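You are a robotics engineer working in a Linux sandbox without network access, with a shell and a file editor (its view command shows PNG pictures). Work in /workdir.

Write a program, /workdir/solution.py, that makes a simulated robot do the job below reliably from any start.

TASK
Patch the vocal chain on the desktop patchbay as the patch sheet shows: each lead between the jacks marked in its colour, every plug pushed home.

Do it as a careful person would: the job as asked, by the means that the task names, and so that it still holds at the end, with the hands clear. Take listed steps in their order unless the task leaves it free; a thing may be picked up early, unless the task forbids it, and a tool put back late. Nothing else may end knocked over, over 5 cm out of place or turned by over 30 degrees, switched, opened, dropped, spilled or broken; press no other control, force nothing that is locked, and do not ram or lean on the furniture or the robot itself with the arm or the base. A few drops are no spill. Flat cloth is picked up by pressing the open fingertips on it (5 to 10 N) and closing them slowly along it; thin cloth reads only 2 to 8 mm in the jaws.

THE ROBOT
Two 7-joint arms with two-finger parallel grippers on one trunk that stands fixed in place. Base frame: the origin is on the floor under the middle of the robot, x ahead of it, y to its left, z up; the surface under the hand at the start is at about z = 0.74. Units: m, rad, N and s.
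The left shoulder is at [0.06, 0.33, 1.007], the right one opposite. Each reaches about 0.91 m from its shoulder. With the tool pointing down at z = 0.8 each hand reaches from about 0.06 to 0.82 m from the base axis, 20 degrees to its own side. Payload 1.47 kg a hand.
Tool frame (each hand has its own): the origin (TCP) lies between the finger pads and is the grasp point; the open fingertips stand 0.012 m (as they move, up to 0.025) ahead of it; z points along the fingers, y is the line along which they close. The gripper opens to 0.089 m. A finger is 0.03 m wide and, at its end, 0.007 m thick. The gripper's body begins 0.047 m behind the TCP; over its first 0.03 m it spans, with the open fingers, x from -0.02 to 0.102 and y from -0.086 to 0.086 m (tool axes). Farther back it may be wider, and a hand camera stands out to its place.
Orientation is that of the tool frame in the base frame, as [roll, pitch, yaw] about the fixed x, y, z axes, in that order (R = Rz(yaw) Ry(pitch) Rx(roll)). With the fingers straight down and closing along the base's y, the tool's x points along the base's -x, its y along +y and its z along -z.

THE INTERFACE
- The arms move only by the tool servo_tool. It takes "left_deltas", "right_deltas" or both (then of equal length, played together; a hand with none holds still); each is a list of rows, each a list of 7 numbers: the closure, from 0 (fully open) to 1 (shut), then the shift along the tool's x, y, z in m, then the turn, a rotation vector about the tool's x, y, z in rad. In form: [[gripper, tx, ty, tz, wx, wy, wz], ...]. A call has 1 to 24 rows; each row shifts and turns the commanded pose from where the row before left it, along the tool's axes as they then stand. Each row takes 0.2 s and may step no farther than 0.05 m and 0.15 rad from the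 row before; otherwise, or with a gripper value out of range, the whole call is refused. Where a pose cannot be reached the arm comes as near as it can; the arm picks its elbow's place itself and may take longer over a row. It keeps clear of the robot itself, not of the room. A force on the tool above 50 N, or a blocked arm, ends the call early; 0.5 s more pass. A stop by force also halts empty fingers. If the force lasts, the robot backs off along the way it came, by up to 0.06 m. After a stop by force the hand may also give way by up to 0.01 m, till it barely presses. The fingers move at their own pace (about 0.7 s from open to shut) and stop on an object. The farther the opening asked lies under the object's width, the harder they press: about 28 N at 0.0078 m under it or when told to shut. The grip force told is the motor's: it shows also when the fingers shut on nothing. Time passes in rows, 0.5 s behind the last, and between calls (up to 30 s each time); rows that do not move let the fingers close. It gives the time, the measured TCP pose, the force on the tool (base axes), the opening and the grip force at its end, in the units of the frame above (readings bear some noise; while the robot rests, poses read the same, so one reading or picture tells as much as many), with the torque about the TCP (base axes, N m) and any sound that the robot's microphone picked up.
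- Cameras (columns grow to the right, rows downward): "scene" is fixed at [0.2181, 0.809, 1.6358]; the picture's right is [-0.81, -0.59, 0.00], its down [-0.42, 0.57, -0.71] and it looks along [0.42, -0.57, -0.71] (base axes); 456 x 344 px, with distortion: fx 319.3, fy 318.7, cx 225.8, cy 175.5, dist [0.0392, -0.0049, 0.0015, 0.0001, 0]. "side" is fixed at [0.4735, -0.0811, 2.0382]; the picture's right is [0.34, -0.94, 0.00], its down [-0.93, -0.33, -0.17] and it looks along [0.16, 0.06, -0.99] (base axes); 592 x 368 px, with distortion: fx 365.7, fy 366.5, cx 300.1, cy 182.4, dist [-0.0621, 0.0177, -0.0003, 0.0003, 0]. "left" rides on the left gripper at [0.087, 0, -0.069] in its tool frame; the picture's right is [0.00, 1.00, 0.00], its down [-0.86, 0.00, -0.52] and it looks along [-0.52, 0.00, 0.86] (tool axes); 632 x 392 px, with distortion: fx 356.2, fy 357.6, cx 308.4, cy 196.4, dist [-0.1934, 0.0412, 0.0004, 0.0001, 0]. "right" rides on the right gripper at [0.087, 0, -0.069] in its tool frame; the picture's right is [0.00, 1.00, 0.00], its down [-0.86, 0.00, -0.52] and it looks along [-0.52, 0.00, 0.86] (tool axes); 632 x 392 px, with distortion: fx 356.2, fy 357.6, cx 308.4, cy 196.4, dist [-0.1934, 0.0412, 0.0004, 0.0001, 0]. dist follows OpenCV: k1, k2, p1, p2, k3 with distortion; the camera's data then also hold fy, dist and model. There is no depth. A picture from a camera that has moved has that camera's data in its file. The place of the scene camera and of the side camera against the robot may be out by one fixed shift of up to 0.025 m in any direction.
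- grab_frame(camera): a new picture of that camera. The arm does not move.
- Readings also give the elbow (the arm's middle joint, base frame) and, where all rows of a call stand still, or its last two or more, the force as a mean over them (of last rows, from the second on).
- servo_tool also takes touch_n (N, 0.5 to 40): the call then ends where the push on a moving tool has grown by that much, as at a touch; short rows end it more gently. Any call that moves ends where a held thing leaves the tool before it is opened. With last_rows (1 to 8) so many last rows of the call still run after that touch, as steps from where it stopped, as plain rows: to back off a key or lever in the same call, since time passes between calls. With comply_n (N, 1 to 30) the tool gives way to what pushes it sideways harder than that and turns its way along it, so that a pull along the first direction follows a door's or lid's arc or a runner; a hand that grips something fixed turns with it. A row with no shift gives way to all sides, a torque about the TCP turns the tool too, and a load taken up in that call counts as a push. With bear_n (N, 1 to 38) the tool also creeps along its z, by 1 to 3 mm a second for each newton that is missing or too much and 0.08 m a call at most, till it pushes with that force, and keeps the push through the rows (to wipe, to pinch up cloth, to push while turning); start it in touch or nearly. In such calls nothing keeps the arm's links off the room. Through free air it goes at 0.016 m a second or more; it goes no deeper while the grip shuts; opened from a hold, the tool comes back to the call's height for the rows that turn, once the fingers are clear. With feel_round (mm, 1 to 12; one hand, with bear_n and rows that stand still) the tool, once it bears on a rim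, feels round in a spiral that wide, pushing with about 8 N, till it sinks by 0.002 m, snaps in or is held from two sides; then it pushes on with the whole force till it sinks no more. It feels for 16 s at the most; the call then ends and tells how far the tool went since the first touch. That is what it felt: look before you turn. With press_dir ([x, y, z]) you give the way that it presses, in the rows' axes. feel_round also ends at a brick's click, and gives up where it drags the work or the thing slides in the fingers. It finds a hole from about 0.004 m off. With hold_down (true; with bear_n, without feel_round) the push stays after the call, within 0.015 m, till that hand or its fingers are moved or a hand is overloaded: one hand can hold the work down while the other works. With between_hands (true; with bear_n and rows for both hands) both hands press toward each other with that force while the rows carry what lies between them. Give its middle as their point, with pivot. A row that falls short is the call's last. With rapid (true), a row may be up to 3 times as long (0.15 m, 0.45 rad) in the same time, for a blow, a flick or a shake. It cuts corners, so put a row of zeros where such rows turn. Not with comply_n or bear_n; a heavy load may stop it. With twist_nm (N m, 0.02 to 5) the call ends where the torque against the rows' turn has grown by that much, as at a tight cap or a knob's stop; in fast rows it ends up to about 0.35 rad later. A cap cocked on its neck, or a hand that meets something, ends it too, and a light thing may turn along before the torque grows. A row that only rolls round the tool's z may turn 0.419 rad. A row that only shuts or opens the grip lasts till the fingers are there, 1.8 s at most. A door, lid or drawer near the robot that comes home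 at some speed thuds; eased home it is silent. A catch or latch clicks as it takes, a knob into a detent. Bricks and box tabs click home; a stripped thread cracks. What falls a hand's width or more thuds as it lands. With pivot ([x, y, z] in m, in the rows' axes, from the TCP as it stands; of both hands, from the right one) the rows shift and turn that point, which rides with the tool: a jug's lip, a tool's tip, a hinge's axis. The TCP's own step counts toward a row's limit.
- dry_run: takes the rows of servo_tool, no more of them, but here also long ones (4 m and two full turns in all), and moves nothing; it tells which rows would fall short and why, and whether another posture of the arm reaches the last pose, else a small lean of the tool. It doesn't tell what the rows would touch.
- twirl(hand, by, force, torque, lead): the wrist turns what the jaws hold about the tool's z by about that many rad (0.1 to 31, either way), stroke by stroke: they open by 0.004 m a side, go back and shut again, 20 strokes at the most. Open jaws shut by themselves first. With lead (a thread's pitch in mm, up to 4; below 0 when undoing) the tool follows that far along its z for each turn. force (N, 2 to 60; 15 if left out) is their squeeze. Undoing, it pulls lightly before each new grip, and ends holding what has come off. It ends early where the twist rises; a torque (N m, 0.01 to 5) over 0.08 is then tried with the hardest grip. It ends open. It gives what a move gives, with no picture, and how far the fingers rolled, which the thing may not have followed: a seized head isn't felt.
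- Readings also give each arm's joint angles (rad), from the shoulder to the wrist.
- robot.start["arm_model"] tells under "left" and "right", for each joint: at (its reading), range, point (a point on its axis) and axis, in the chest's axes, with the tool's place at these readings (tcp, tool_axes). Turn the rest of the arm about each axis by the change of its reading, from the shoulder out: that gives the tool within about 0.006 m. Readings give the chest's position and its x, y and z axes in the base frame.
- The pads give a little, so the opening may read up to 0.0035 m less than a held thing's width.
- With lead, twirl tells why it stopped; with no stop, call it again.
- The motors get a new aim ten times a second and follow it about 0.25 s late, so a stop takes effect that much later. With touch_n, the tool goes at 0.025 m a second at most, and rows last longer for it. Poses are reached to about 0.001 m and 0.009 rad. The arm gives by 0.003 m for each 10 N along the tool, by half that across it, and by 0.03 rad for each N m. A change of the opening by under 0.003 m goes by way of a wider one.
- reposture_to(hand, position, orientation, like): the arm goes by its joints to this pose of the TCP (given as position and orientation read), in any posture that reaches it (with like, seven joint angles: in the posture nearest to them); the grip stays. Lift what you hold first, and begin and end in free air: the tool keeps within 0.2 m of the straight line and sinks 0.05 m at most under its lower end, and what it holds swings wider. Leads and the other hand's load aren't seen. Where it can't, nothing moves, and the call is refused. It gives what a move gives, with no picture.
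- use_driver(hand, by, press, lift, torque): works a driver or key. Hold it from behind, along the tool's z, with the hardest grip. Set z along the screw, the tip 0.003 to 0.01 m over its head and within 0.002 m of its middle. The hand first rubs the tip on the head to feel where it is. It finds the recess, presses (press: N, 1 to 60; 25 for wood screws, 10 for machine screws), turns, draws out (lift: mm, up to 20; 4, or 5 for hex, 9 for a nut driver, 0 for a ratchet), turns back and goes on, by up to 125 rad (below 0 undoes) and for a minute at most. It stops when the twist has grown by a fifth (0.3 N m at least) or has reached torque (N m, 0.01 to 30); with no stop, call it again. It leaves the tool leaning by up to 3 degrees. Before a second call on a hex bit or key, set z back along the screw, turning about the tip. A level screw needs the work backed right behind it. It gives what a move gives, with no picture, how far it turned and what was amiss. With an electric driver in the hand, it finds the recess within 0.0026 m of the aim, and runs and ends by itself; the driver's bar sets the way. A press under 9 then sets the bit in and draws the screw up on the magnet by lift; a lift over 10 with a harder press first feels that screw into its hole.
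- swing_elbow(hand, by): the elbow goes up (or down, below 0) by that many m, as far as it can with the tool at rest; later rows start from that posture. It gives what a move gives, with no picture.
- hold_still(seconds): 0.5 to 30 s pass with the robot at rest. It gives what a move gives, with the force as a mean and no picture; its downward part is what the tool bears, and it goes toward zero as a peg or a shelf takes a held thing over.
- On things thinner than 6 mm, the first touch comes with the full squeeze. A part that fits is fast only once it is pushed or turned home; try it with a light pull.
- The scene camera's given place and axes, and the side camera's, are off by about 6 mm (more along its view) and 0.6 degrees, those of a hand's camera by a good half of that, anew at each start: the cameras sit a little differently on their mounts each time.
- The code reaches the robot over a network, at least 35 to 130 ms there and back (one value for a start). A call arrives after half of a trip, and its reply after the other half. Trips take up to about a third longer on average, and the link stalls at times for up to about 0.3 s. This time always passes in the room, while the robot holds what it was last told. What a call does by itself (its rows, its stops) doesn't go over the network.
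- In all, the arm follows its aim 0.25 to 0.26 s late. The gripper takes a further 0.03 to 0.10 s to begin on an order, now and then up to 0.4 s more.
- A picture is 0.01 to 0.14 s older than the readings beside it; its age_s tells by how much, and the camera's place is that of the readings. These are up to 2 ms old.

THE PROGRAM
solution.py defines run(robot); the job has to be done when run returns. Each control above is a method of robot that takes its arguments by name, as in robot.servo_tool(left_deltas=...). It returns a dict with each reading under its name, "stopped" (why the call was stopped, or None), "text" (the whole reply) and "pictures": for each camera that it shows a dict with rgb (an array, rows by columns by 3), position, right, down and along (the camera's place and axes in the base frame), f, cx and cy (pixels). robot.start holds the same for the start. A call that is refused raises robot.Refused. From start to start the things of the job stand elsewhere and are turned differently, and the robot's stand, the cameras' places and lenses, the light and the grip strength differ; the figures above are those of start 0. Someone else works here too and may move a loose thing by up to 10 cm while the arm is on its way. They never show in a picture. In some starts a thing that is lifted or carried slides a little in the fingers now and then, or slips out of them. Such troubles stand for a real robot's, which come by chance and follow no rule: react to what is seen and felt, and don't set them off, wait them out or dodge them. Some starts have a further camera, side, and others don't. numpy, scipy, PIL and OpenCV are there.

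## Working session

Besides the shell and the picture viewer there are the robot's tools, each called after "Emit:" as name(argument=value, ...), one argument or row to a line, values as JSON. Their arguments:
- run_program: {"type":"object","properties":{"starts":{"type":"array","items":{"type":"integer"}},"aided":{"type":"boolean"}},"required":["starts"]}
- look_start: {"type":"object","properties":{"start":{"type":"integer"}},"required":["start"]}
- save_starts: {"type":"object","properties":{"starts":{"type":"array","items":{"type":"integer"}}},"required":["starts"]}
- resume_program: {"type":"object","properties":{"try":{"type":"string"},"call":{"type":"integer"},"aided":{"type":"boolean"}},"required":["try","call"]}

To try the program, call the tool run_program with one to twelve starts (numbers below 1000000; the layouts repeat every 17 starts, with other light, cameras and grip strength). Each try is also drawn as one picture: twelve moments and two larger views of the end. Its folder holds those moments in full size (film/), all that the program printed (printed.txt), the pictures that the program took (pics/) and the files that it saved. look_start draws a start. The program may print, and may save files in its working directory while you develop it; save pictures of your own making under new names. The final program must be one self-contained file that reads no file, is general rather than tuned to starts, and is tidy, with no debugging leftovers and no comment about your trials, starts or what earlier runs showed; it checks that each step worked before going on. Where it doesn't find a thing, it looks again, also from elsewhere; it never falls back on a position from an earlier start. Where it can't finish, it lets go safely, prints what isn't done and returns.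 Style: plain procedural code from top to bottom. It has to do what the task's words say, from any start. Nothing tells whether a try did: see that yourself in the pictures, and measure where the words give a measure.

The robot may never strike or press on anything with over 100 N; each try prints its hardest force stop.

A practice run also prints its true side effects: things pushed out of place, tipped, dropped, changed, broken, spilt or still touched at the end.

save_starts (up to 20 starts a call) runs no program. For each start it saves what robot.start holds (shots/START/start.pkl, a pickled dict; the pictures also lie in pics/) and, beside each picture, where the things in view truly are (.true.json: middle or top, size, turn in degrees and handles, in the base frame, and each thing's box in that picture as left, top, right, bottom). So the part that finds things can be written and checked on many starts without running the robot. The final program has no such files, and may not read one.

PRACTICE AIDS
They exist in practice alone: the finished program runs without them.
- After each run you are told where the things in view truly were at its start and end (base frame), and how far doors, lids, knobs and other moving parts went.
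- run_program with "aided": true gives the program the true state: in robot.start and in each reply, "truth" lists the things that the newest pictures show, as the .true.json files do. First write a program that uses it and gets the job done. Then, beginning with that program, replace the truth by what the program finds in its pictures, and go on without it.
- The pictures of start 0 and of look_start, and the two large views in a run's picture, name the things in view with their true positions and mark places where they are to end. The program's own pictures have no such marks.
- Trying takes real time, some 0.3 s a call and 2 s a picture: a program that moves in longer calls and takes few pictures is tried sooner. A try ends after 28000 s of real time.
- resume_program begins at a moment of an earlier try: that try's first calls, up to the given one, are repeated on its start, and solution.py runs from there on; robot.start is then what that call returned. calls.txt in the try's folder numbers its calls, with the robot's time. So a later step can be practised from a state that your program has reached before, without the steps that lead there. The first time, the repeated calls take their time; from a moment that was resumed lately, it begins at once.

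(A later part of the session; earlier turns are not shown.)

View /workdir/tmp/g.png

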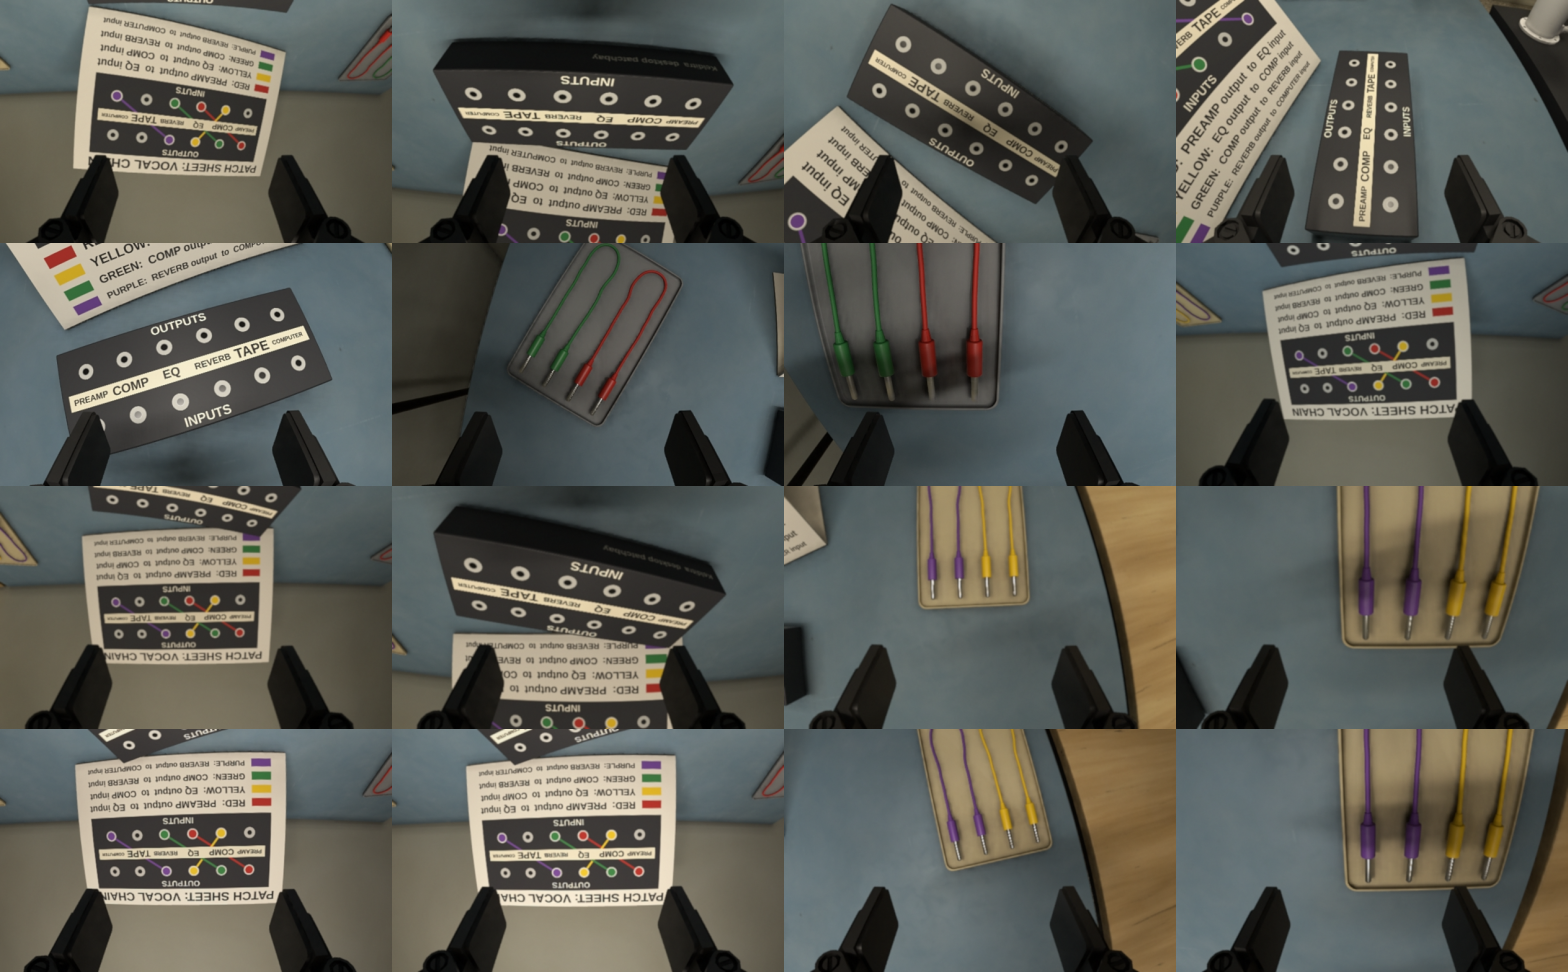

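```bash
cd /workdir; ls; ls dev runs tmp; cat dev/base.py; cat dev/exp5.py
```

```text
dev
pics
runs
shots
solution.py
start0
tmp
dev:
base.py
exp1.py
exp2.py
exp3.py
exp4.py
exp5.py

runs:
002_start3
003_start3
004_start3
005_start3
006_start3
007_start0
007_start10
007_start13
007_start14
007_start16
007_start5
007_start7
007_start9

tmp:
g.png
grid.py
j.py
k.py
m_left_0.png
m_left_1.png
m_right_0.png
m_right_1.png
m_scene_0.png
m_scene_1.png
m_side_0.png
m_side_1.png
mont.py
z.png
import numpy as np, cv2, pickle, json
from scipy.spatial.transform import Rotation as Rot
S = {}
def unit(v):
    v=np.asarray(v,float); return v/np.linalg.norm(v)
def note(r):
    S['r']=r
    return r
def pose(h):
    r=S['r']
    return np.array(r[h+'_position'],float), Rot.from_euler('xyz',r[h+'_orientation']).as_matrix()
def frame(z,x):
    z=unit(z); x=np.asarray(x,float); x=unit(x-z*(x@z)); return np.column_stack([x,np.cross(z,x),z])
def rows_to(p0,R0,p1,R1,g,step=0.04,turn=0.13,n=1):
    w=Rot.from_matrix(R0.T@R1).as_rotvec(); d=np.asarray(p1)-p0
    n=max(n,int(np.ceil(max(np.linalg.norm(d)/step,np.linalg.norm(w)/turn))))
    return [[g,*((R0@Rot.from_rotvec(w*i/n).as_matrix()).T@d/n),*(w/n)] for i in range(n)]
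def play(robot,h,rows,**kw):
    for i in range(0,len(rows),24):
        r=note(robot.servo_tool(**{h+'_deltas':[[float(v) for v in x] for x in rows[i:i+24]]},**kw))
        if r['stopped']:
            print('STOP',r['stopped']); break
    return r
def move(robot,h,p,R=None,g=None,step=0.04,turn=0.13,**kw):
    p0,R0=pose(h)
    if R is None: R=R0
    if g is None: g=S.get(h+'g',0.0)
    S[h+'g']=g
    r=play(robot,h,rows_to(p0,R0,p,R,g,step,turn),**kw)
    p1,R1=pose(h)
    print(h,'t',r['t'],'at',p1,'err',np.round((p1-p)*1000,1),'rot',round(np.linalg.norm(Rot.from_matrix(R1.T@R).as_rotvec()),3),'F',r[h+'_ft_force'],'w',r[h+'_grip_width'],'q',r[h+'_joint angles'])
    return r
def grip(robot,h,g):
    S[h+'g']=g
    r=play(robot,h,[[g,0,0,0,0,0,0]])
    print(h,'grip',g,r[h+'_grip_width'],r[h+'_gripper_force'],r[h+'_ft_force'])
    return r
def snap(robot,c,name=None):
    r=robot.grab_frame(camera=c)
    S['last']=r
    return r['pictures'][c]
def lookat(cam,target,up):
    """tool pose whose camera stands at cam and looks at target; tool x leans to `up`"""
    a=unit(np.asarray(target)-cam); F=frame(a,up)
    R=F@Rot.from_rotvec([0,np.arctan2(0.5166,0.8562),0]).as_matrix()
    return np.asarray(cam)-R@np.array([0.087,0,-0.069]),R
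def fk(h,q,full=False):
    m=S['model'][h]; R=np.eye(3); t=np.zeros(3); P=[];A=[]
    for a,p,qi,q0 in zip(m['axis'],m['point'],q,m['at']):
        a=unit(a); p=np.array(p)
        P.append(R@p+t); A.append(R@a)
        Ri=Rot.from_rotvec(a*(qi-q0)).as_matrix()
        t=t+R@(p-Ri@p); R=R@Ri
    c=S['chest']
    out=(R@np.array(m['tcp'])+t+c, R@np.array(m['tool_axes']).T)
    return out+(np.array(P)+c,np.array(A)) if full else out
def ik(h,p,R,q,rest=None,it=60):
    lim=np.array(S['model'][h]['range']); q=np.array(q,float)
    for i in range(it):
        pp,RR,P,A=fk(h,q,True)
        e=np.r_[p-pp,0.3*Rot.from_matrix(R@RR.T).as_rotvec()]
        J=np.vstack([np.cross(A,pp-P).T,0.3*A.T])
        Ji=J.T@np.linalg.inv(J@J.T+1e-4*np.eye(6))
        dq=Ji@e
        if rest is not None and i<it-10: dq+=0.3*(np.eye(7)-Ji@J)@(rest(q))
        dq*=min(1,0.4/np.abs(dq).max())
        q=np.clip(q+dq,lim[:,0]+0.03,lim[:,1]-0.03)
    return q,np.linalg.norm(e)
def flat(q):
    return np.array([0,0,-q[2],0,-q[4]*0,0,0])
def seed(h,p,R,wind=0):
    sh=np.array([0.06,0.33 if h=='left' else -0.33]); az=np.arctan2(p[1]-sh[1],p[0]-sh[0])
    s=1 if h=='left' else -1
    hx=R[:,0]+0*R[:,2]
    rel=np.arctan2(hx[1],hx[0])-az
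    rel=(rel-wind+np.pi)%(2*np.pi)+wind-np.pi
    return np.array([-s*az,-0.4,0,1.8,0,1.4,np.clip(s*rel,-3,3)])
def init(start):
    note(start); S['model']=start['arm_model']; S['chest']=np.array(start['chest position'])
def goto(robot,h,p,R,wind=0):
    q,e=ik(h,p,R,seed(h,p,R,wind),flat)
    r=note(robot.reposture_to(hand=h,position=[float(v) for v in p],orientation=[float(v) for v in Rot.from_matrix(R).as_euler('xyz')],like=[float(v) for v in q]))
    print('goto',h,r['t'],np.round(q,2),round(e,4),'->',r[h+'_joint angles'],r[h+'_position'],r['stopped'])
    return r
def wrap(a): return (a+np.pi)%(2*np.pi)-np.pi
def azim(h,p): return np.arctan2(p[1]-(0.33 if h=='left' else -0.33),p[0]-0.06)
def orient(yaw,tilt=0.0):
    """tool x (camera side) toward yaw; tilt>0 swings the fingers toward yaw"""
    d=np.array([np.cos(yaw),np.sin(yaw),0])
    z=np.sin(tilt)*d-np.cos(tilt)*np.array([0,0,1.0])
    y=np.cross([0,0,-1.0],d)
    return np.column_stack([np.cross(y,z),y,z])
def yaw_tilt(h):
    p,R=pose(h); yaw=np.arctan2(R[0,1],-R[1,1]); d=np.array([np.cos(yaw),np.sin(yaw),0])
    guess=azim(h,p)+(1 if h=='left' else -1)*S['r'][h+'_joint angles'][6]
    return guess+wrap(yaw-guess),np.arctan2(R[:,2]@d,-R[2,2])
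def go(robot,h,p,yaw,tilt=0.0,g=None,step=0.04,turn=0.13,raw=False,**kw):
    p=np.asarray(p,float)
    p0,R0=pose(h); y0,t0=yaw_tilt(h)
    if not raw: yaw=azim(h,p)+wrap(yaw-azim(h,p))
    if g is None: g=S.get(h+'g',0.0)
    S[h+'g']=g
    n=int(np.ceil(max(1e-6,np.linalg.norm(p-p0)/step,np.hypot(yaw-y0,tilt-t0)/turn)))
    rows=[];pa,Ra=p0,R0
    for i in range(1,n+1):
        pb=p0+(p-p0)*i/n; Rb=orient(y0+(yaw-y0)*i/n,t0+(tilt-t0)*i/n)
        rows+=rows_to(pa,Ra,pb,Rb,g,0.049,0.149); pa,Ra=pb,Rb
    r=play(robot,h,rows,**kw)
    p1,R1=pose(h)
    print(h,'t',r['t'],'at',p1,'err',np.round((p1-p)*1000,1),'rot',round(np.linalg.norm(Rot.from_matrix(R1.T@Ra).as_rotvec()),3),'F',r[h+'_ft_force'],'w',r[h+'_grip_width'],'q',r[h+'_joint angles'])
    return r
def Kd(c): return np.array([[c['f'],0,c['cx']],[0,c['fy'],c['cy']],[0,0,1.0]]),np.array(c['dist'],float)
def project(c,P):
    X=(np.asarray(P,float)-c['position'])@np.column_stack([c['right'],c['down'],c['along']])
    z=np.maximum(X[...,2],1e-4); x=X[...,0]/z; y=X[...,1]/z; r2=x*x+y*y; k1,k2,p1,p2,k3=c['dist']
    s=1+r2*(k1+r2*(k2+r2*k3))
    return np.stack([c['f']*(x*s+2*p1*x*y+p2*(r2+2*x*x))+c['cx'],c['fy']*(y*s+p1*(r2+2*y*y)+2*p2*x*y)+c['cy']],-1)
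def topview(c,z,x0,x1,y0,y1,res):
    X,Y=np.meshgrid(np.arange(x0,x1,res),np.arange(y0,y1,res),indexing='ij')
    uv=project(c,np.stack([X,Y,np.full_like(X,z)],-1)).astype(np.float32)
    return cv2.remap(c['rgb'],uv[...,0],uv[...,1],cv2.INTER_LINEAR)
D=np.radians
UP=np.array([0,0,1.0])
def dirv(a): return np.array([np.cos(a),np.sin(a),0])
def sg(h): return 1 if h=='left' else -1
LOG=[]
def shot(robot,h,tag):
    c=snap(robot,h); p,R=pose(h)
    LOG.append(dict(tag=tag,hand=h,cam=c,p=p,R=R,truth=S['last'].get('truth'),reading={k:v for k,v in S['r'].items() if k not in('pictures','truth')}))
def jump(robot,h,p,yaw,tilt):
    try: goto(robot,h,p,orient(yaw,tilt))
    except robot.Refused as e:
        print('refused',e); go(robot,h,p,yaw,tilt)
def view(robot,h,target,yaw,tilt,dist,tag,j=False):
    R=orient(yaw,tilt); p=target-dist*(R@[-0.5166,0,0.8562])-R@[0.087,0,-0.069]
    (jump if j else go)(robot,h,p,yaw,tilt)
    shot(robot,h,tag)
def run(robot):
    init(robot.start)
    t=[t for t in robot.start['truth'] if t['name']=='desktop patchbay'][0]
    B=np.array(t['centre'])+0.027*UP
    go(robot,'right',[0.42,-0.42,1.05],D(150))
    for h in ['left','right']:
        s=sg(h)
        view(robot,h,np.array([0.83,B[1],0.90]),D(-180*s),D(-40),0.45,'sheet')
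        view(robot,h,B,D(-180*s),D(-20),0.24,'bay')
        view(robot,h,B,D(-150*s),D(10),0.26,'bay')
        view(robot,h,B,D(-90*s),D(65),0.30,'bay')
        view(robot,h,B,D(-10*s),D(45),0.24,'bay')
        view(robot,h,np.array([0.62,0.54*s,0.75]),D(15*s),D(31),0.33,'tray',True)
        pl=sorted([t for t in S['last']['truth'] if 'plug' in t['name'] and t['centre'][1]*s>0],key=lambda t:abs(t['centre'][1]))[0]
        view(robot,h,np.array(pl['centre']),D(pl['yaw']+90),D(5),0.2,'plug')
        jump(robot,h,np.array([0.42,0.42*s,1.05]),D(-30*s),0)
    pickle.dump(LOG,open('log.pkl','wb'))
```

```bash
cd /workdir; cat dev/exp3.py; cat dev/exp4.py; cat tmp/grid.py
```

```text
D=np.radians
def truth(name):
    return [(np.array(t['centre']),D(t['yaw']-90),t['tilt']) for t in S['last']['truth'] if t['name']==name]
def dirv(a): return np.array([np.cos(a),np.sin(a),0])
UP=np.array([0,0,1.0])
def restage(robot,h,c,a,to,a2,flip):
    g=c-0.009*dirv(a)
    go(robot,h,g+0.15*UP,a+flip,g=0.72)
    go(robot,h,g+0.0195*UP,a+flip)
    grip(robot,h,1)
    go(robot,h,g+0.09*UP,a+flip)
    go(robot,h,np.r_[to,0.84],a2+flip,step=0.025)
    go(robot,h,np.r_[to,0.7675],a2+flip,step=0.025)
    grip(robot,h,0.6)
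    go(robot,h,np.r_[to,0.92],a2+flip)
TH=D(60)
def tiltgrasp(robot,h,c,a):
    R=orient(a,TH)
    corner=np.array([-0.015,0,0.025])
    w=c-0.006*dirv(a); w[2]=0.7405
    p=w-R@corner
    go(robot,h,p+0.12*UP,a,TH,g=0.65)
    snap(robot,h)
    go(robot,h,p+0.02*UP,a,TH)
    r=go(robot,h,p-0.005*UP,a,TH,touch_n=3)
    q,_=pose(h); print('touch',q-p)
    go(robot,h,q+0.0015*UP,a,TH)
    snap(robot,h)
    grip(robot,h,1)
    snap(robot,h)
    q,R=pose(h)
    tip=R.T@(c+0.036*dirv(a)-q); print('tip in tool',tip)
    go(robot,h,q+0.1*UP,a,TH)
    return tip
def insert(robot,h,tip,jack,yaw):
    R=orient(yaw,TH-np.pi/2)
    p=jack-R@tip
    go(robot,h,p+0.06*UP,yaw,TH-np.pi/2,step=0.025,turn=0.1)
    snap(robot,h); snap(robot,'scene'); snap(robot,'right' if h=='left' else 'left'); print(truth('red patch plug'),jack)
    go(robot,h,p+0.006*UP,yaw,TH-np.pi/2)
    snap(robot,h); snap(robot,'right' if h=='left' else 'left'); print(truth('red patch plug'),jack)
    for k in range(12):
        r=move(robot,h,p-0.003*k*UP,R,touch_n=15)
        print(r['text'].split('\n')[-1] if 'click' in r['text'] else '')
        if r['stopped']: break
    snap(robot,h); snap(robot,'right' if h=='left' else 'left'); print(truth('red patch plug'),jack)
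    r=note(robot.servo_tool(**{h+'_deltas':[[1,0,0,0,0,0,0]]*3},bear_n=20,feel_round=4,press_dir=[float(v) for v in -R.T@UP]))
    print(r['text']); print(pose(h)[0]-p)
    snap(robot,h); snap(robot,'right' if h=='left' else 'left'); print(truth('red patch plug'),jack)
    grip(robot,h,0.65)
    q,R=pose(h)
    move(robot,h,q-0.05*R[:,2],R)
    move(robot,h,q-0.08*R[:,2]+0.12*UP,R)
    snap(robot,h); snap(robot,'scene'); snap(robot,'right' if h=='left' else 'left'); print(truth('red patch plug'),jack)
def run(robot):
    init(robot.start); S['last']=robot.start
    bc,ba,_=truth('desktop patchbay')[0]; u=dirv(ba+np.pi/2); v=np.cross(UP,u)
    jack=lambda row,col: bc+0.027*UP+(col-3.5)*0.046*u+(0.031 if row=='O' else -0.031)*v
    c,a,_=sorted(truth('red patch plug'),key=lambda t:t[0][1])[0]
    go(robot,'right',[0.5,-0.16,0.87],np.pi/2,D(100))
    restage(robot,'left',c,a,[0.38,0.17],D(-90),np.pi)
    snap(robot,'left'); snap(robot,'scene'); print(truth('red patch plug'))
    c,a,_=sorted(truth('red patch plug'),key=lambda t:np.linalg.norm(t[0][:2]-[0.38,0.17]))[0]
    tip=tiltgrasp(robot,'left',c,a)
    snap(robot,'right')
    insert(robot,'left',tip,jack('O',1),D(180))
D=np.radians
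UP=np.array([0,0,1.0])
def dirv(a): return np.array([np.cos(a),np.sin(a),0])
def truth(name):
    return [(np.array(t['centre']),D(t['yaw']-90),t['tilt']) for t in S['last']['truth'] if t['name']==name]
def show(col):
    print('   TRUTH',col,[(list(map(float,c)),round(np.degrees(wrap(a))),t) for c,a,t in truth(col+' patch plug')])
def other(h): return 'right' if h=='left' else 'left'
def sg(h): return 1 if h=='left' else -1
def park(robot,h):
    p,_=pose(h); y,t=yaw_tilt(h)
    if p[2]<0.95: go(robot,h,[p[0],p[1],0.97],y,t,raw=True)
    go(robot,h,[0.42,0.42*sg(h),1.0],-sg(h)*np.pi/2,D(75),g=0)
def views(robot,h,col):
    snap(robot,other(h)); show(col)
def fetch(robot,h,col,c,a,to,a2):
    g=c-0.009*dirv(a)
    go(robot,h,g+0.2*UP,a+np.pi,g=0.72)
    go(robot,h,g+0.0195*UP,a+np.pi)
    grip(robot,h,1)
    go(robot,h,g+0.09*UP,a+np.pi)
    go(robot,h,np.r_[to[0],(to[1]+g[1])/2,0.84],a2+np.pi,step=0.025)
    go(robot,h,np.r_[to,0.80],a2+np.pi,step=0.025)
    go(robot,h,np.r_[to,0.7675],a2+np.pi,step=0.025)
    grip(robot,h,0.6)
    go(robot,h,np.r_[to,0.92],a2+np.pi)
TH=D(60)
CORNER=np.array([-0.015,0,0.025])
def nearest(col,p):
    return sorted(truth(col+' patch plug'),key=lambda t:np.linalg.norm(t[0]-p))[0]
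def take(robot,h,col,c,a,to=None,a2=None):
    g=c-0.009*dirv(a); g[2]=0.7665
    go(robot,h,g+0.14*UP,a,g=0.65); snap(robot,h); show(col)
    c,a,_=nearest(col,c); g=c-0.009*dirv(a); g[2]=0.7665
    go(robot,h,g+0.03*UP,a); snap(robot,h); show(col)
    c,a,_=nearest(col,c); g=c-0.009*dirv(a); g[2]=0.7665
    go(robot,h,g,a)
    if to is not None:
        grip(robot,h,1)
        go(robot,h,g+0.03*UP,a)
        go(robot,h,np.r_[to,0.79],a2,step=0.025)
        g=np.r_[to,0.7665]; a=a2
        go(robot,h,g,a); views(robot,h,col)
    grip(robot,h,0.80)
    snap(robot,h); show(col)
    w=g-0.0035*dirv(a); w[2]=0.7415
    p0,R0=pose(h); rows=[]
    for k in range(1,11):
        R=orient(a,TH*k/10); p=w-0.0115*dirv(a)*(1-k/10)-R@CORNER
        rows+=rows_to(p0,R0,p,R,0.80); p0,R0=p,R
    r=play(robot,h,rows); print(r[h+'_ft_force'],pose(h)[0]-p)
    snap(robot,h); views(robot,h,col)
    c,a1,_=nearest(col,p)
    w=c-0.0125*dirv(a1); w[2]=0.7412
    go(robot,h,w-orient(a,TH)@CORNER,a,TH)
    grip(robot,h,1)
    snap(robot,h); show(col)
    p,R=pose(h); c,a1,t=nearest(col,p)
    ax=dirv(a)*np.sin(D(t))-UP*np.cos(D(t))
    tip=R.T@(c+0.036*ax-p); tip[1]=0; print('tip',tip,t)
    go(robot,h,p+0.1*UP,a,TH)
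    return tip,TH-D(t)
def insert(robot,h,col,tip,tilt,jack,yaw):
    R=orient(yaw,tilt); p=jack-R@tip
    q,_=pose(h)
    pre=p+0.035*UP+0.09*dirv(yaw)
    go(robot,h,pre,yaw,tilt,step=0.025,turn=0.1); snap(robot,h); views(robot,h,col)
    go(robot,h,p+0.015*UP,yaw,tilt,step=0.02); snap(robot,h); views(robot,h,col)
    q,_=pose(h); c,_,_=nearest(col,q); d=jack-c; d[2]=0; print('off',d); 
    p=np.r_[q[:2],p[2]]+d
    go(robot,h,p+0.004*UP,yaw,tilt)
    r=move(robot,h,p-0.012*UP,R,touch_n=8)
    r=move(robot,h,p-0.034*UP,R,touch_n=25); print(r['text'].split('\n')[-3:]); print('depth',pose(h)[0]-p)
    snap(robot,h); views(robot,h,col)
    grip(robot,h,0.72)
    q,R=pose(h)
    move(robot,h,q+0.04*dirv(yaw)+0.03*UP,R)
    move(robot,h,q+0.14*dirv(yaw)+0.08*UP,R)
    snap(robot,h); views(robot,h,col); snap(robot,'scene')
def loose(col): return [t for t in truth(col+' patch plug') if t[2]>20]
def run(robot):
    init(robot.start); S['last']=robot.start
    bc,ba,_=truth('desktop patchbay')[0]; u=dirv(ba+np.pi/2); v=np.cross(UP,u); front=ba
    jack=lambda row,col: bc+0.027*UP+(col-3.5)*0.046*u+(0.031 if row=='O' else -0.031)*v
    park(robot,'left'); park(robot,'right')
    for col,o,i,yo,yi in PLAN:
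        snap(robot,'side')
        h='left' if col in('red','green') else 'right'; s=sg(h)
        c,a,_=sorted(loose(col),key=lambda t:abs(t[0][1]))[0]
        to=(jack('O',o)-0.22*v-s*0.05*u*-1)[:2]
        fetch(robot,h,col,c,a,to,-s*np.pi/2)
        snap(robot,h); show(col)
        c,a,_=nearest(col,np.r_[to,0.75])
        tip,tilt=take(robot,h,col,c,a)
        insert(robot,h,col,tip,tilt,jack('O',o),front+D(yo))
        park(robot,h); snap(robot,'side'); show(col)
        c,a,_=loose(col)[0]
        h='left' if wrap(a-front)>0 else 'right'
        if abs(c[1])>0.25: h='left' if c[1]>0 else 'right'
        s=sg(h)
        to=(jack('O',o)-0.2*v+s*0.06*u)[:2]
        tip,tilt=take(robot,h,col,c,a,to,front+s*np.pi/2)
        insert(robot,h,col,tip,tilt,jack('I',i),front+D(yi))
        park(robot,h); snap(robot,'side'); show(col)
PLAN=[('purple',4,6,0,0),('yellow',3,2,0,0),('green',2,4,-15,0),('red',1,3,0,0)]
import sys,cv2,numpy as np
out=sys.argv[1]; nc=int(sys.argv[2]); fs=sys.argv[3:]
ims=[]
for f in fs:
    im=cv2.imread(f)
    if im is None: continue
    c=np.zeros((392,632,3),np.uint8)
    s=min(392/im.shape[0],632/im.shape[1]); im=cv2.resize(im,None,fx=s,fy=s); c[:im.shape[0],:im.shape[1]]=im[:392,:632]
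    if ('left' in f or 'right' in f) and 'ROT' in __import__('os').environ: c=c[::-1,::-1].copy()
    c=(255*(c/255.)**0.75).astype(np.uint8)
    cv2.putText(c,'/'.join(f.split('/')[1:2]+f.split('/')[-1:])[:-4],(5,18),0,0.55,(0,255,255),1); ims.append(c)
while len(ims)%nc: ims.append(np.zeros_like(ims[0]))
cv2.imwrite(out,np.vstack([np.hstack(ims[i:i+nc]) for i in range(0,len(ims),nc)]))
```

View /workdir/start0/pics/000_scene.png

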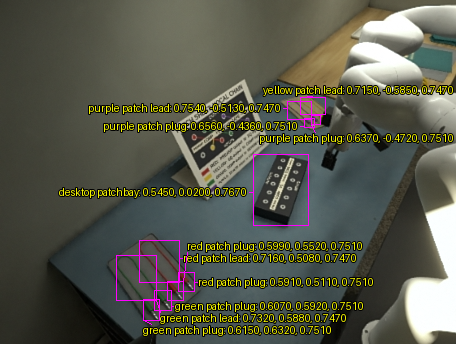

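```bash
cd /workdir; ls runs/006_start3 runs/006_start3/pics | head -80; ls runs/007_start0 runs/007_start0/pics; cat shots/0/pics/000_scene.true.json | head -c 3000
```

```text
runs/006_start3:
calls.txt
film
film.png
pics
printed.txt
solution.py

runs/006_start3/pics:
000_left.json
000_left.png
000_right.json
000_right.png
000_scene.json
000_scene.png
000_side.json
000_side.png
004_side.json
004_side.png
017_right.json
017_right.png
021_right.json
021_right.png
023_right.json
023_right.png
026_right.json
026_right.png
029_right.json
029_right.png
030_left.json
030_left.png
033_right.json
033_right.png
037_right.json
037_right.png
038_left.json
038_left.png
040_right.json
040_right.png
041_left.json
041_left.png
046_right.json
046_right.png
047_left.json
047_left.png
051_right.json
051_right.png
052_left.json
052_left.png
053_scene.json
053_scene.png
057_side.json
057_side.png
059_right.json
059_right.png
061_right.json
061_right.png
069_left.json
069_left.png
071_right.json
071_right.png
073_right.json
073_right.png
074_left.json
074_left.png
078_right.json
078_right.png
082_right.json
082_right.png
083_left.json
083_left.png
085_right.json
085_right.png
086_left.json
086_left.png
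091_right.json
091_right.png
092_left.json
092_left.png
096_right.json
runs/007_start0:
calls.txt
film
film.png
log.pkl
pics
printed.txt
solution.py

runs/007_start0/pics:
000_left.json
000_left.png
000_right.json
000_right.png
000_scene.json
000_scene.png
000_side.json
000_side.png
003_left.json
003_left.png
006_left.json
006_left.png
008_left.json
008_left.png
010_left.json
010_left.png
013_left.json
013_left.png
015_left.json
015_left.png
018_left.json
018_left.png
021_right.json
021_right.png
024_right.json
024_right.png
026_right.json
026_right.png
028_right.json
028_right.png
031_right.json
031_right.png
033_right.json
033_right.png
036_right.json
036_right.png
{"time_s": 0.0, "things": [{"name": "green patch lead", "centre": [0.732, 0.588, 0.747], "corners": [[0.64, 0.585, 0.751], [0.804, 0.561, 0.746], [0.813, 0.587, 0.746], [0.648, 0.625, 0.751]], "top_z": 0.751, "box": [116, 255, 156, 300]}, {"name": "green patch plug", "centre": [0.615, 0.632, 0.751], "size": [0.014, 0.014, 0.072], "yaw": -101.0, "tilt": 90, "foot_top_z": [0.744, 0.758], "box": [143, 299, 159, 320]}, {"name": "green patch plug", "centre": [0.607, 0.592, 0.751], "size": [0.014, 0.014, 0.072], "yaw": -101.0, "tilt": 90, "foot_top_z": [0.744, 0.758], "box": [154, 290, 171, 310]}, {"name": "red patch lead", "centre": [0.716, 0.508, 0.747], "corners": [[0.625, 0.505, 0.751], [0.791, 0.478, 0.746], [0.795, 0.506, 0.746], [0.632, 0.545, 0.751]], "top_z": 0.751, "box": [139, 240, 179, 282]}, {"name": "red patch plug", "centre": [0.599, 0.552, 0.751], "size": [0.014, 0.014, 0.072], "yaw": -101.0, "tilt": 90, "foot_top_z": [0.744, 0.758], "box": [167, 281, 183, 300]}, {"name": "red patch plug", "centre": [0.591, 0.511, 0.751], "size": [0.014, 0.014, 0.072], "yaw": -101.0, "tilt": 90, "foot_top_z": [0.744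, 0.758], "box": [178, 272, 194, 291]}, {"name": "purple patch lead", "centre": [0.754, -0.513, 0.747], "corners": [[0.667, -0.488, 0.751], [0.811, -0.561, 0.746], [0.824, -0.534, 0.746], [0.686, -0.452, 0.751]], "top_z": 0.751, "box": [287, 101, 311, 119]}, {"name": "purple patch plug", "centre": [0.656, -0.436, 0.751], "size": [0.014, 0.014, 0.072], "yaw": -118.0, "tilt": 90, "foot_top_z": [0.744, 0.758], "box": [304, 118, 314, 127]}, {"name": "purple patch plug", "centre": [0.637, -0.472, 0.751], "size": [0.014, 0.014, 0.072], "yaw": -119.0, "tilt": 90, "foot_top_z": [0.744, 0.758], "box": [311, 115, 320, 124]}, {"name": "yellow patch lead", "centre": [0.715, -0.585, 0.747], "corners": [[0.628, -0.56, 0.751], [0.772, -0.633, 0.746], [0.785, -0.606, 0.746], [0.647, -0.524, 0.751]], "top_z": 0.751, "box": [300, 97, 325, 114]}, {"name": "yellow patch plug", "centre": [0.617, -0.508, 0.751], "size": [0.014, 0.014, 0.072], "yaw": -118.0, "tilt": 90, "foot_top_z": [0.744, 0.758]}, {"name": "yellow patch plug", "centre": [0.598, -0.544, 0.751], "size": [0.014, 0.014, 0.072], "yaw": -119.0, "tilt": 90, "foot_top_z": [0.744, 0.758]}, {"name": "desktop patchbay", "centre": [0.545, 0.02, 0.767], "size": [0.3, 0.125, 0.054], "yaw": -76.0, "tilt": 0, "foot_top_z": [0.74, 0.794], "box": [253, 154, 308, 225]}]}
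```

```bash
cd /workdir; python tmp/grid.py tmp/g.png 3 runs/007_start0/pics/0{03,06,08,10,13,15,18}_left.png runs/007_start0/pics/0{33,36}_right.png
```

```text
(no output)
```

View /workdir/tmp/g.png

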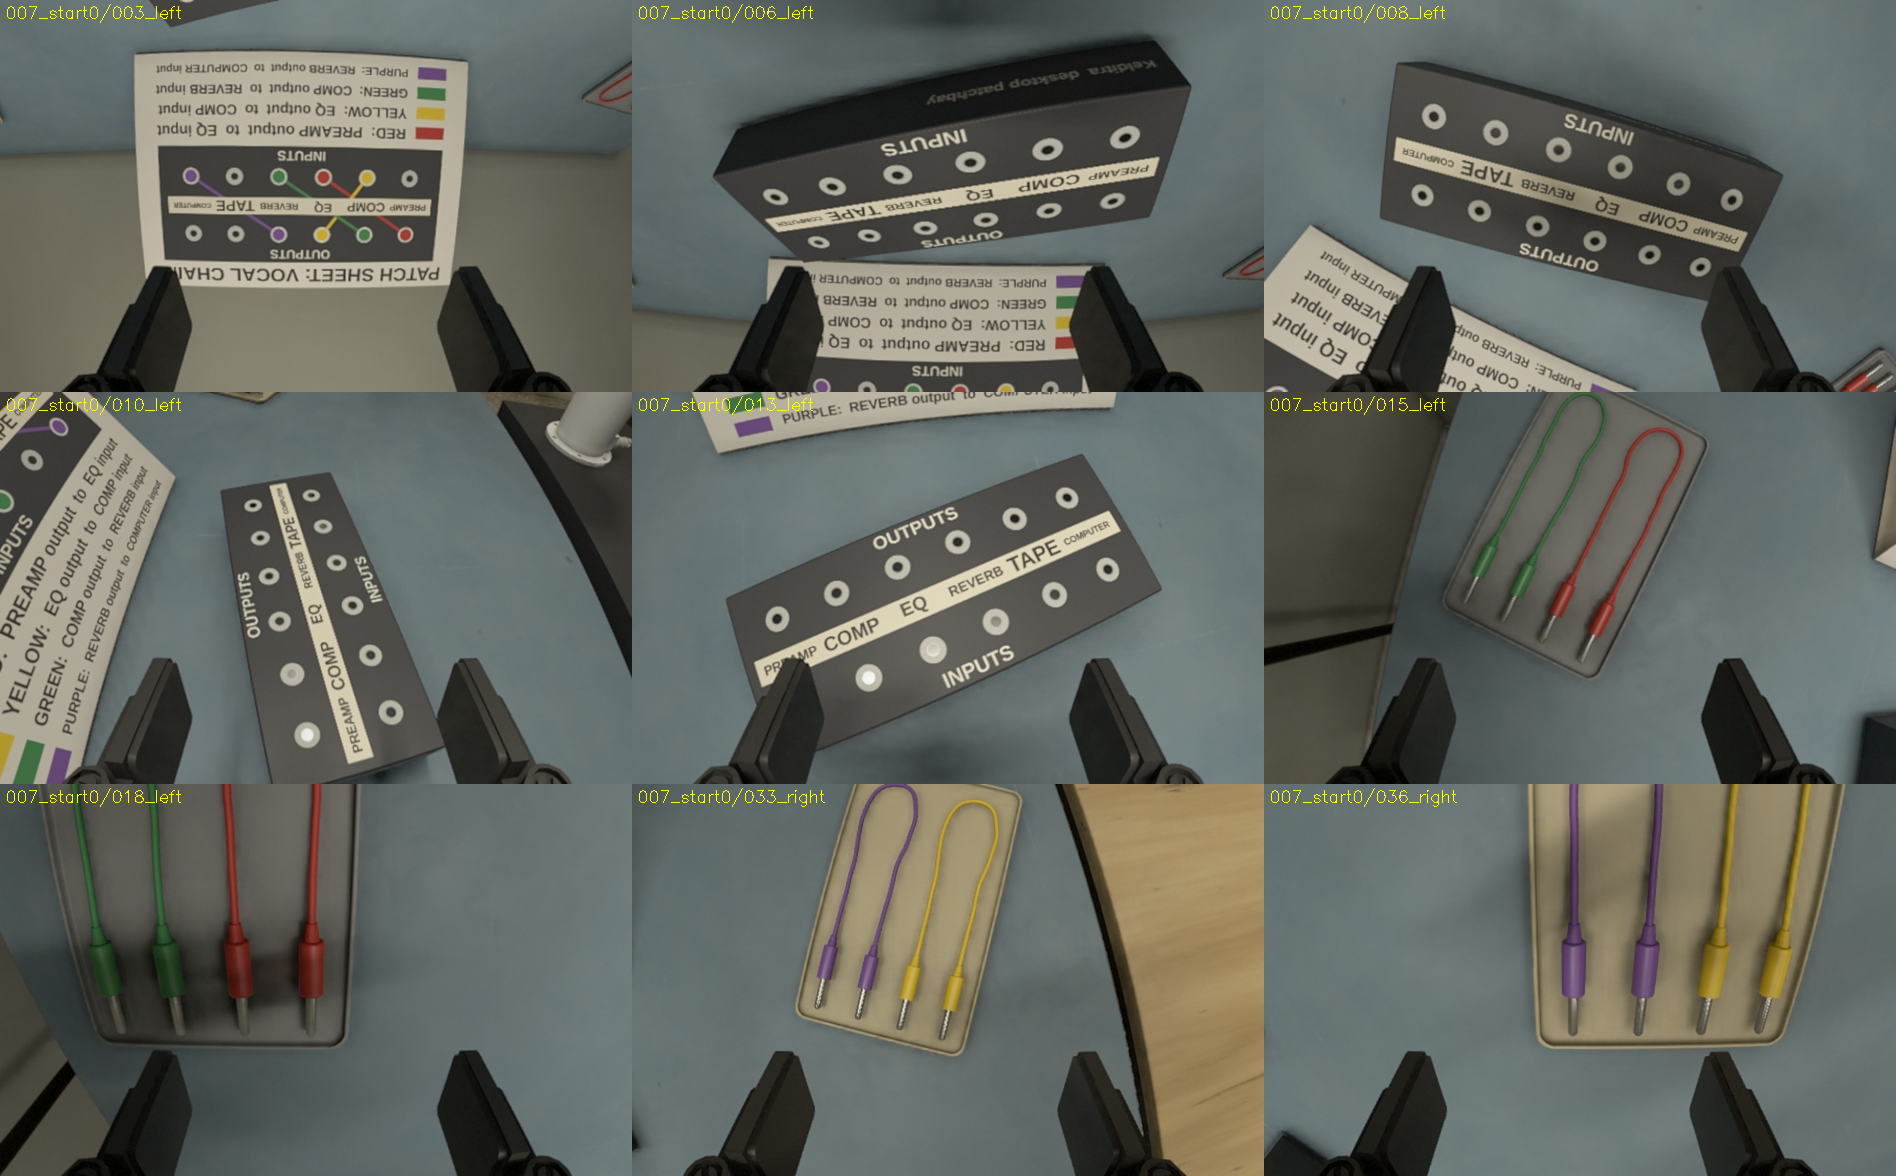

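```bash
cd /workdir; ls runs/006_start3/pics/*.png | xargs -n1 basename | tr '\n' ' '; python tmp/grid.py tmp/g.png 3 runs/006_start3/pics/{029_right,033_right,037_right,040_right,041_left,046_right,047_left,052_left,057_side}.png
```

```text
000_left.png 000_right.png 000_scene.png 000_side.png 004_side.png 017_right.png 021_right.png 023_right.png 026_right.png 029_right.png 030_left.png 033_right.png 037_right.png 038_left.png 040_right.png 041_left.png 046_right.png 047_left.png 051_right.png 052_left.png 053_scene.png 057_side.png 059_right.png 061_right.png 069_left.png 071_right.png 073_right.png 074_left.png 078_right.png 082_right.png 083_left.png 085_right.png 086_left.png 091_right.png 092_left.png 096_right.png 097_left.png 098_scene.png 101_side.png 102_side.png 115_right.png 119_right.png 121_right.png 124_right.png 126_right.png 127_left.png 131_right.png 135_right.png 136_left.png 138_right.png 139_left.png 143_right.png 144_left.png 149_right.png 150_left.png 151_scene.png 154_side.png 157_right.png 159_right.png 166_left.png 168_right.png 170_right.png 171_left.png 174_right.png 178_right.png 179_left.png 181_right.png 182_left.png 186_right.png 187_left.png 191_right.png 192_left.png 193_scene.png 196_side.png 197_side.png 209_left.png 212_left.png 214_left.png 218_left.png 220_left.png 221_right.png 224_left.png 227_left.png 228_right.png 231_left.png 232_right.png 236_left.png 237_right.png 241_left.png 242_right.png 243_scene.png 246_side.png 248_right.png 250_right.png 257_left.png 259_right.png 261_right.png 262_left.png 265_right.png 269_right.png 270_left.png 272_right.png 273_left.png 277_right.png 278_left.png 282_right.png 283_left.png 284_scene.png 287_side.png 288_side.png 299_left.png 301_left.png 303_left.png 306_left.png 308_left.png 309_right.png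 313_left.png 316_left.png 317_right.png 320_left.png 321_right.png 326_left.png 327_right.png 331_left.png 332_right.png 333_scene.png 336_side.png 338_left.png 340_left.png 347_right.png 349_left.png 351_left.png 352_right.png 355_left.png 359_left.png 360_right.png 362_left.png 363_right.png 368_left.png 369_right.png 373_left.png 374_right.png 375_scene.png 378_side.png 
```

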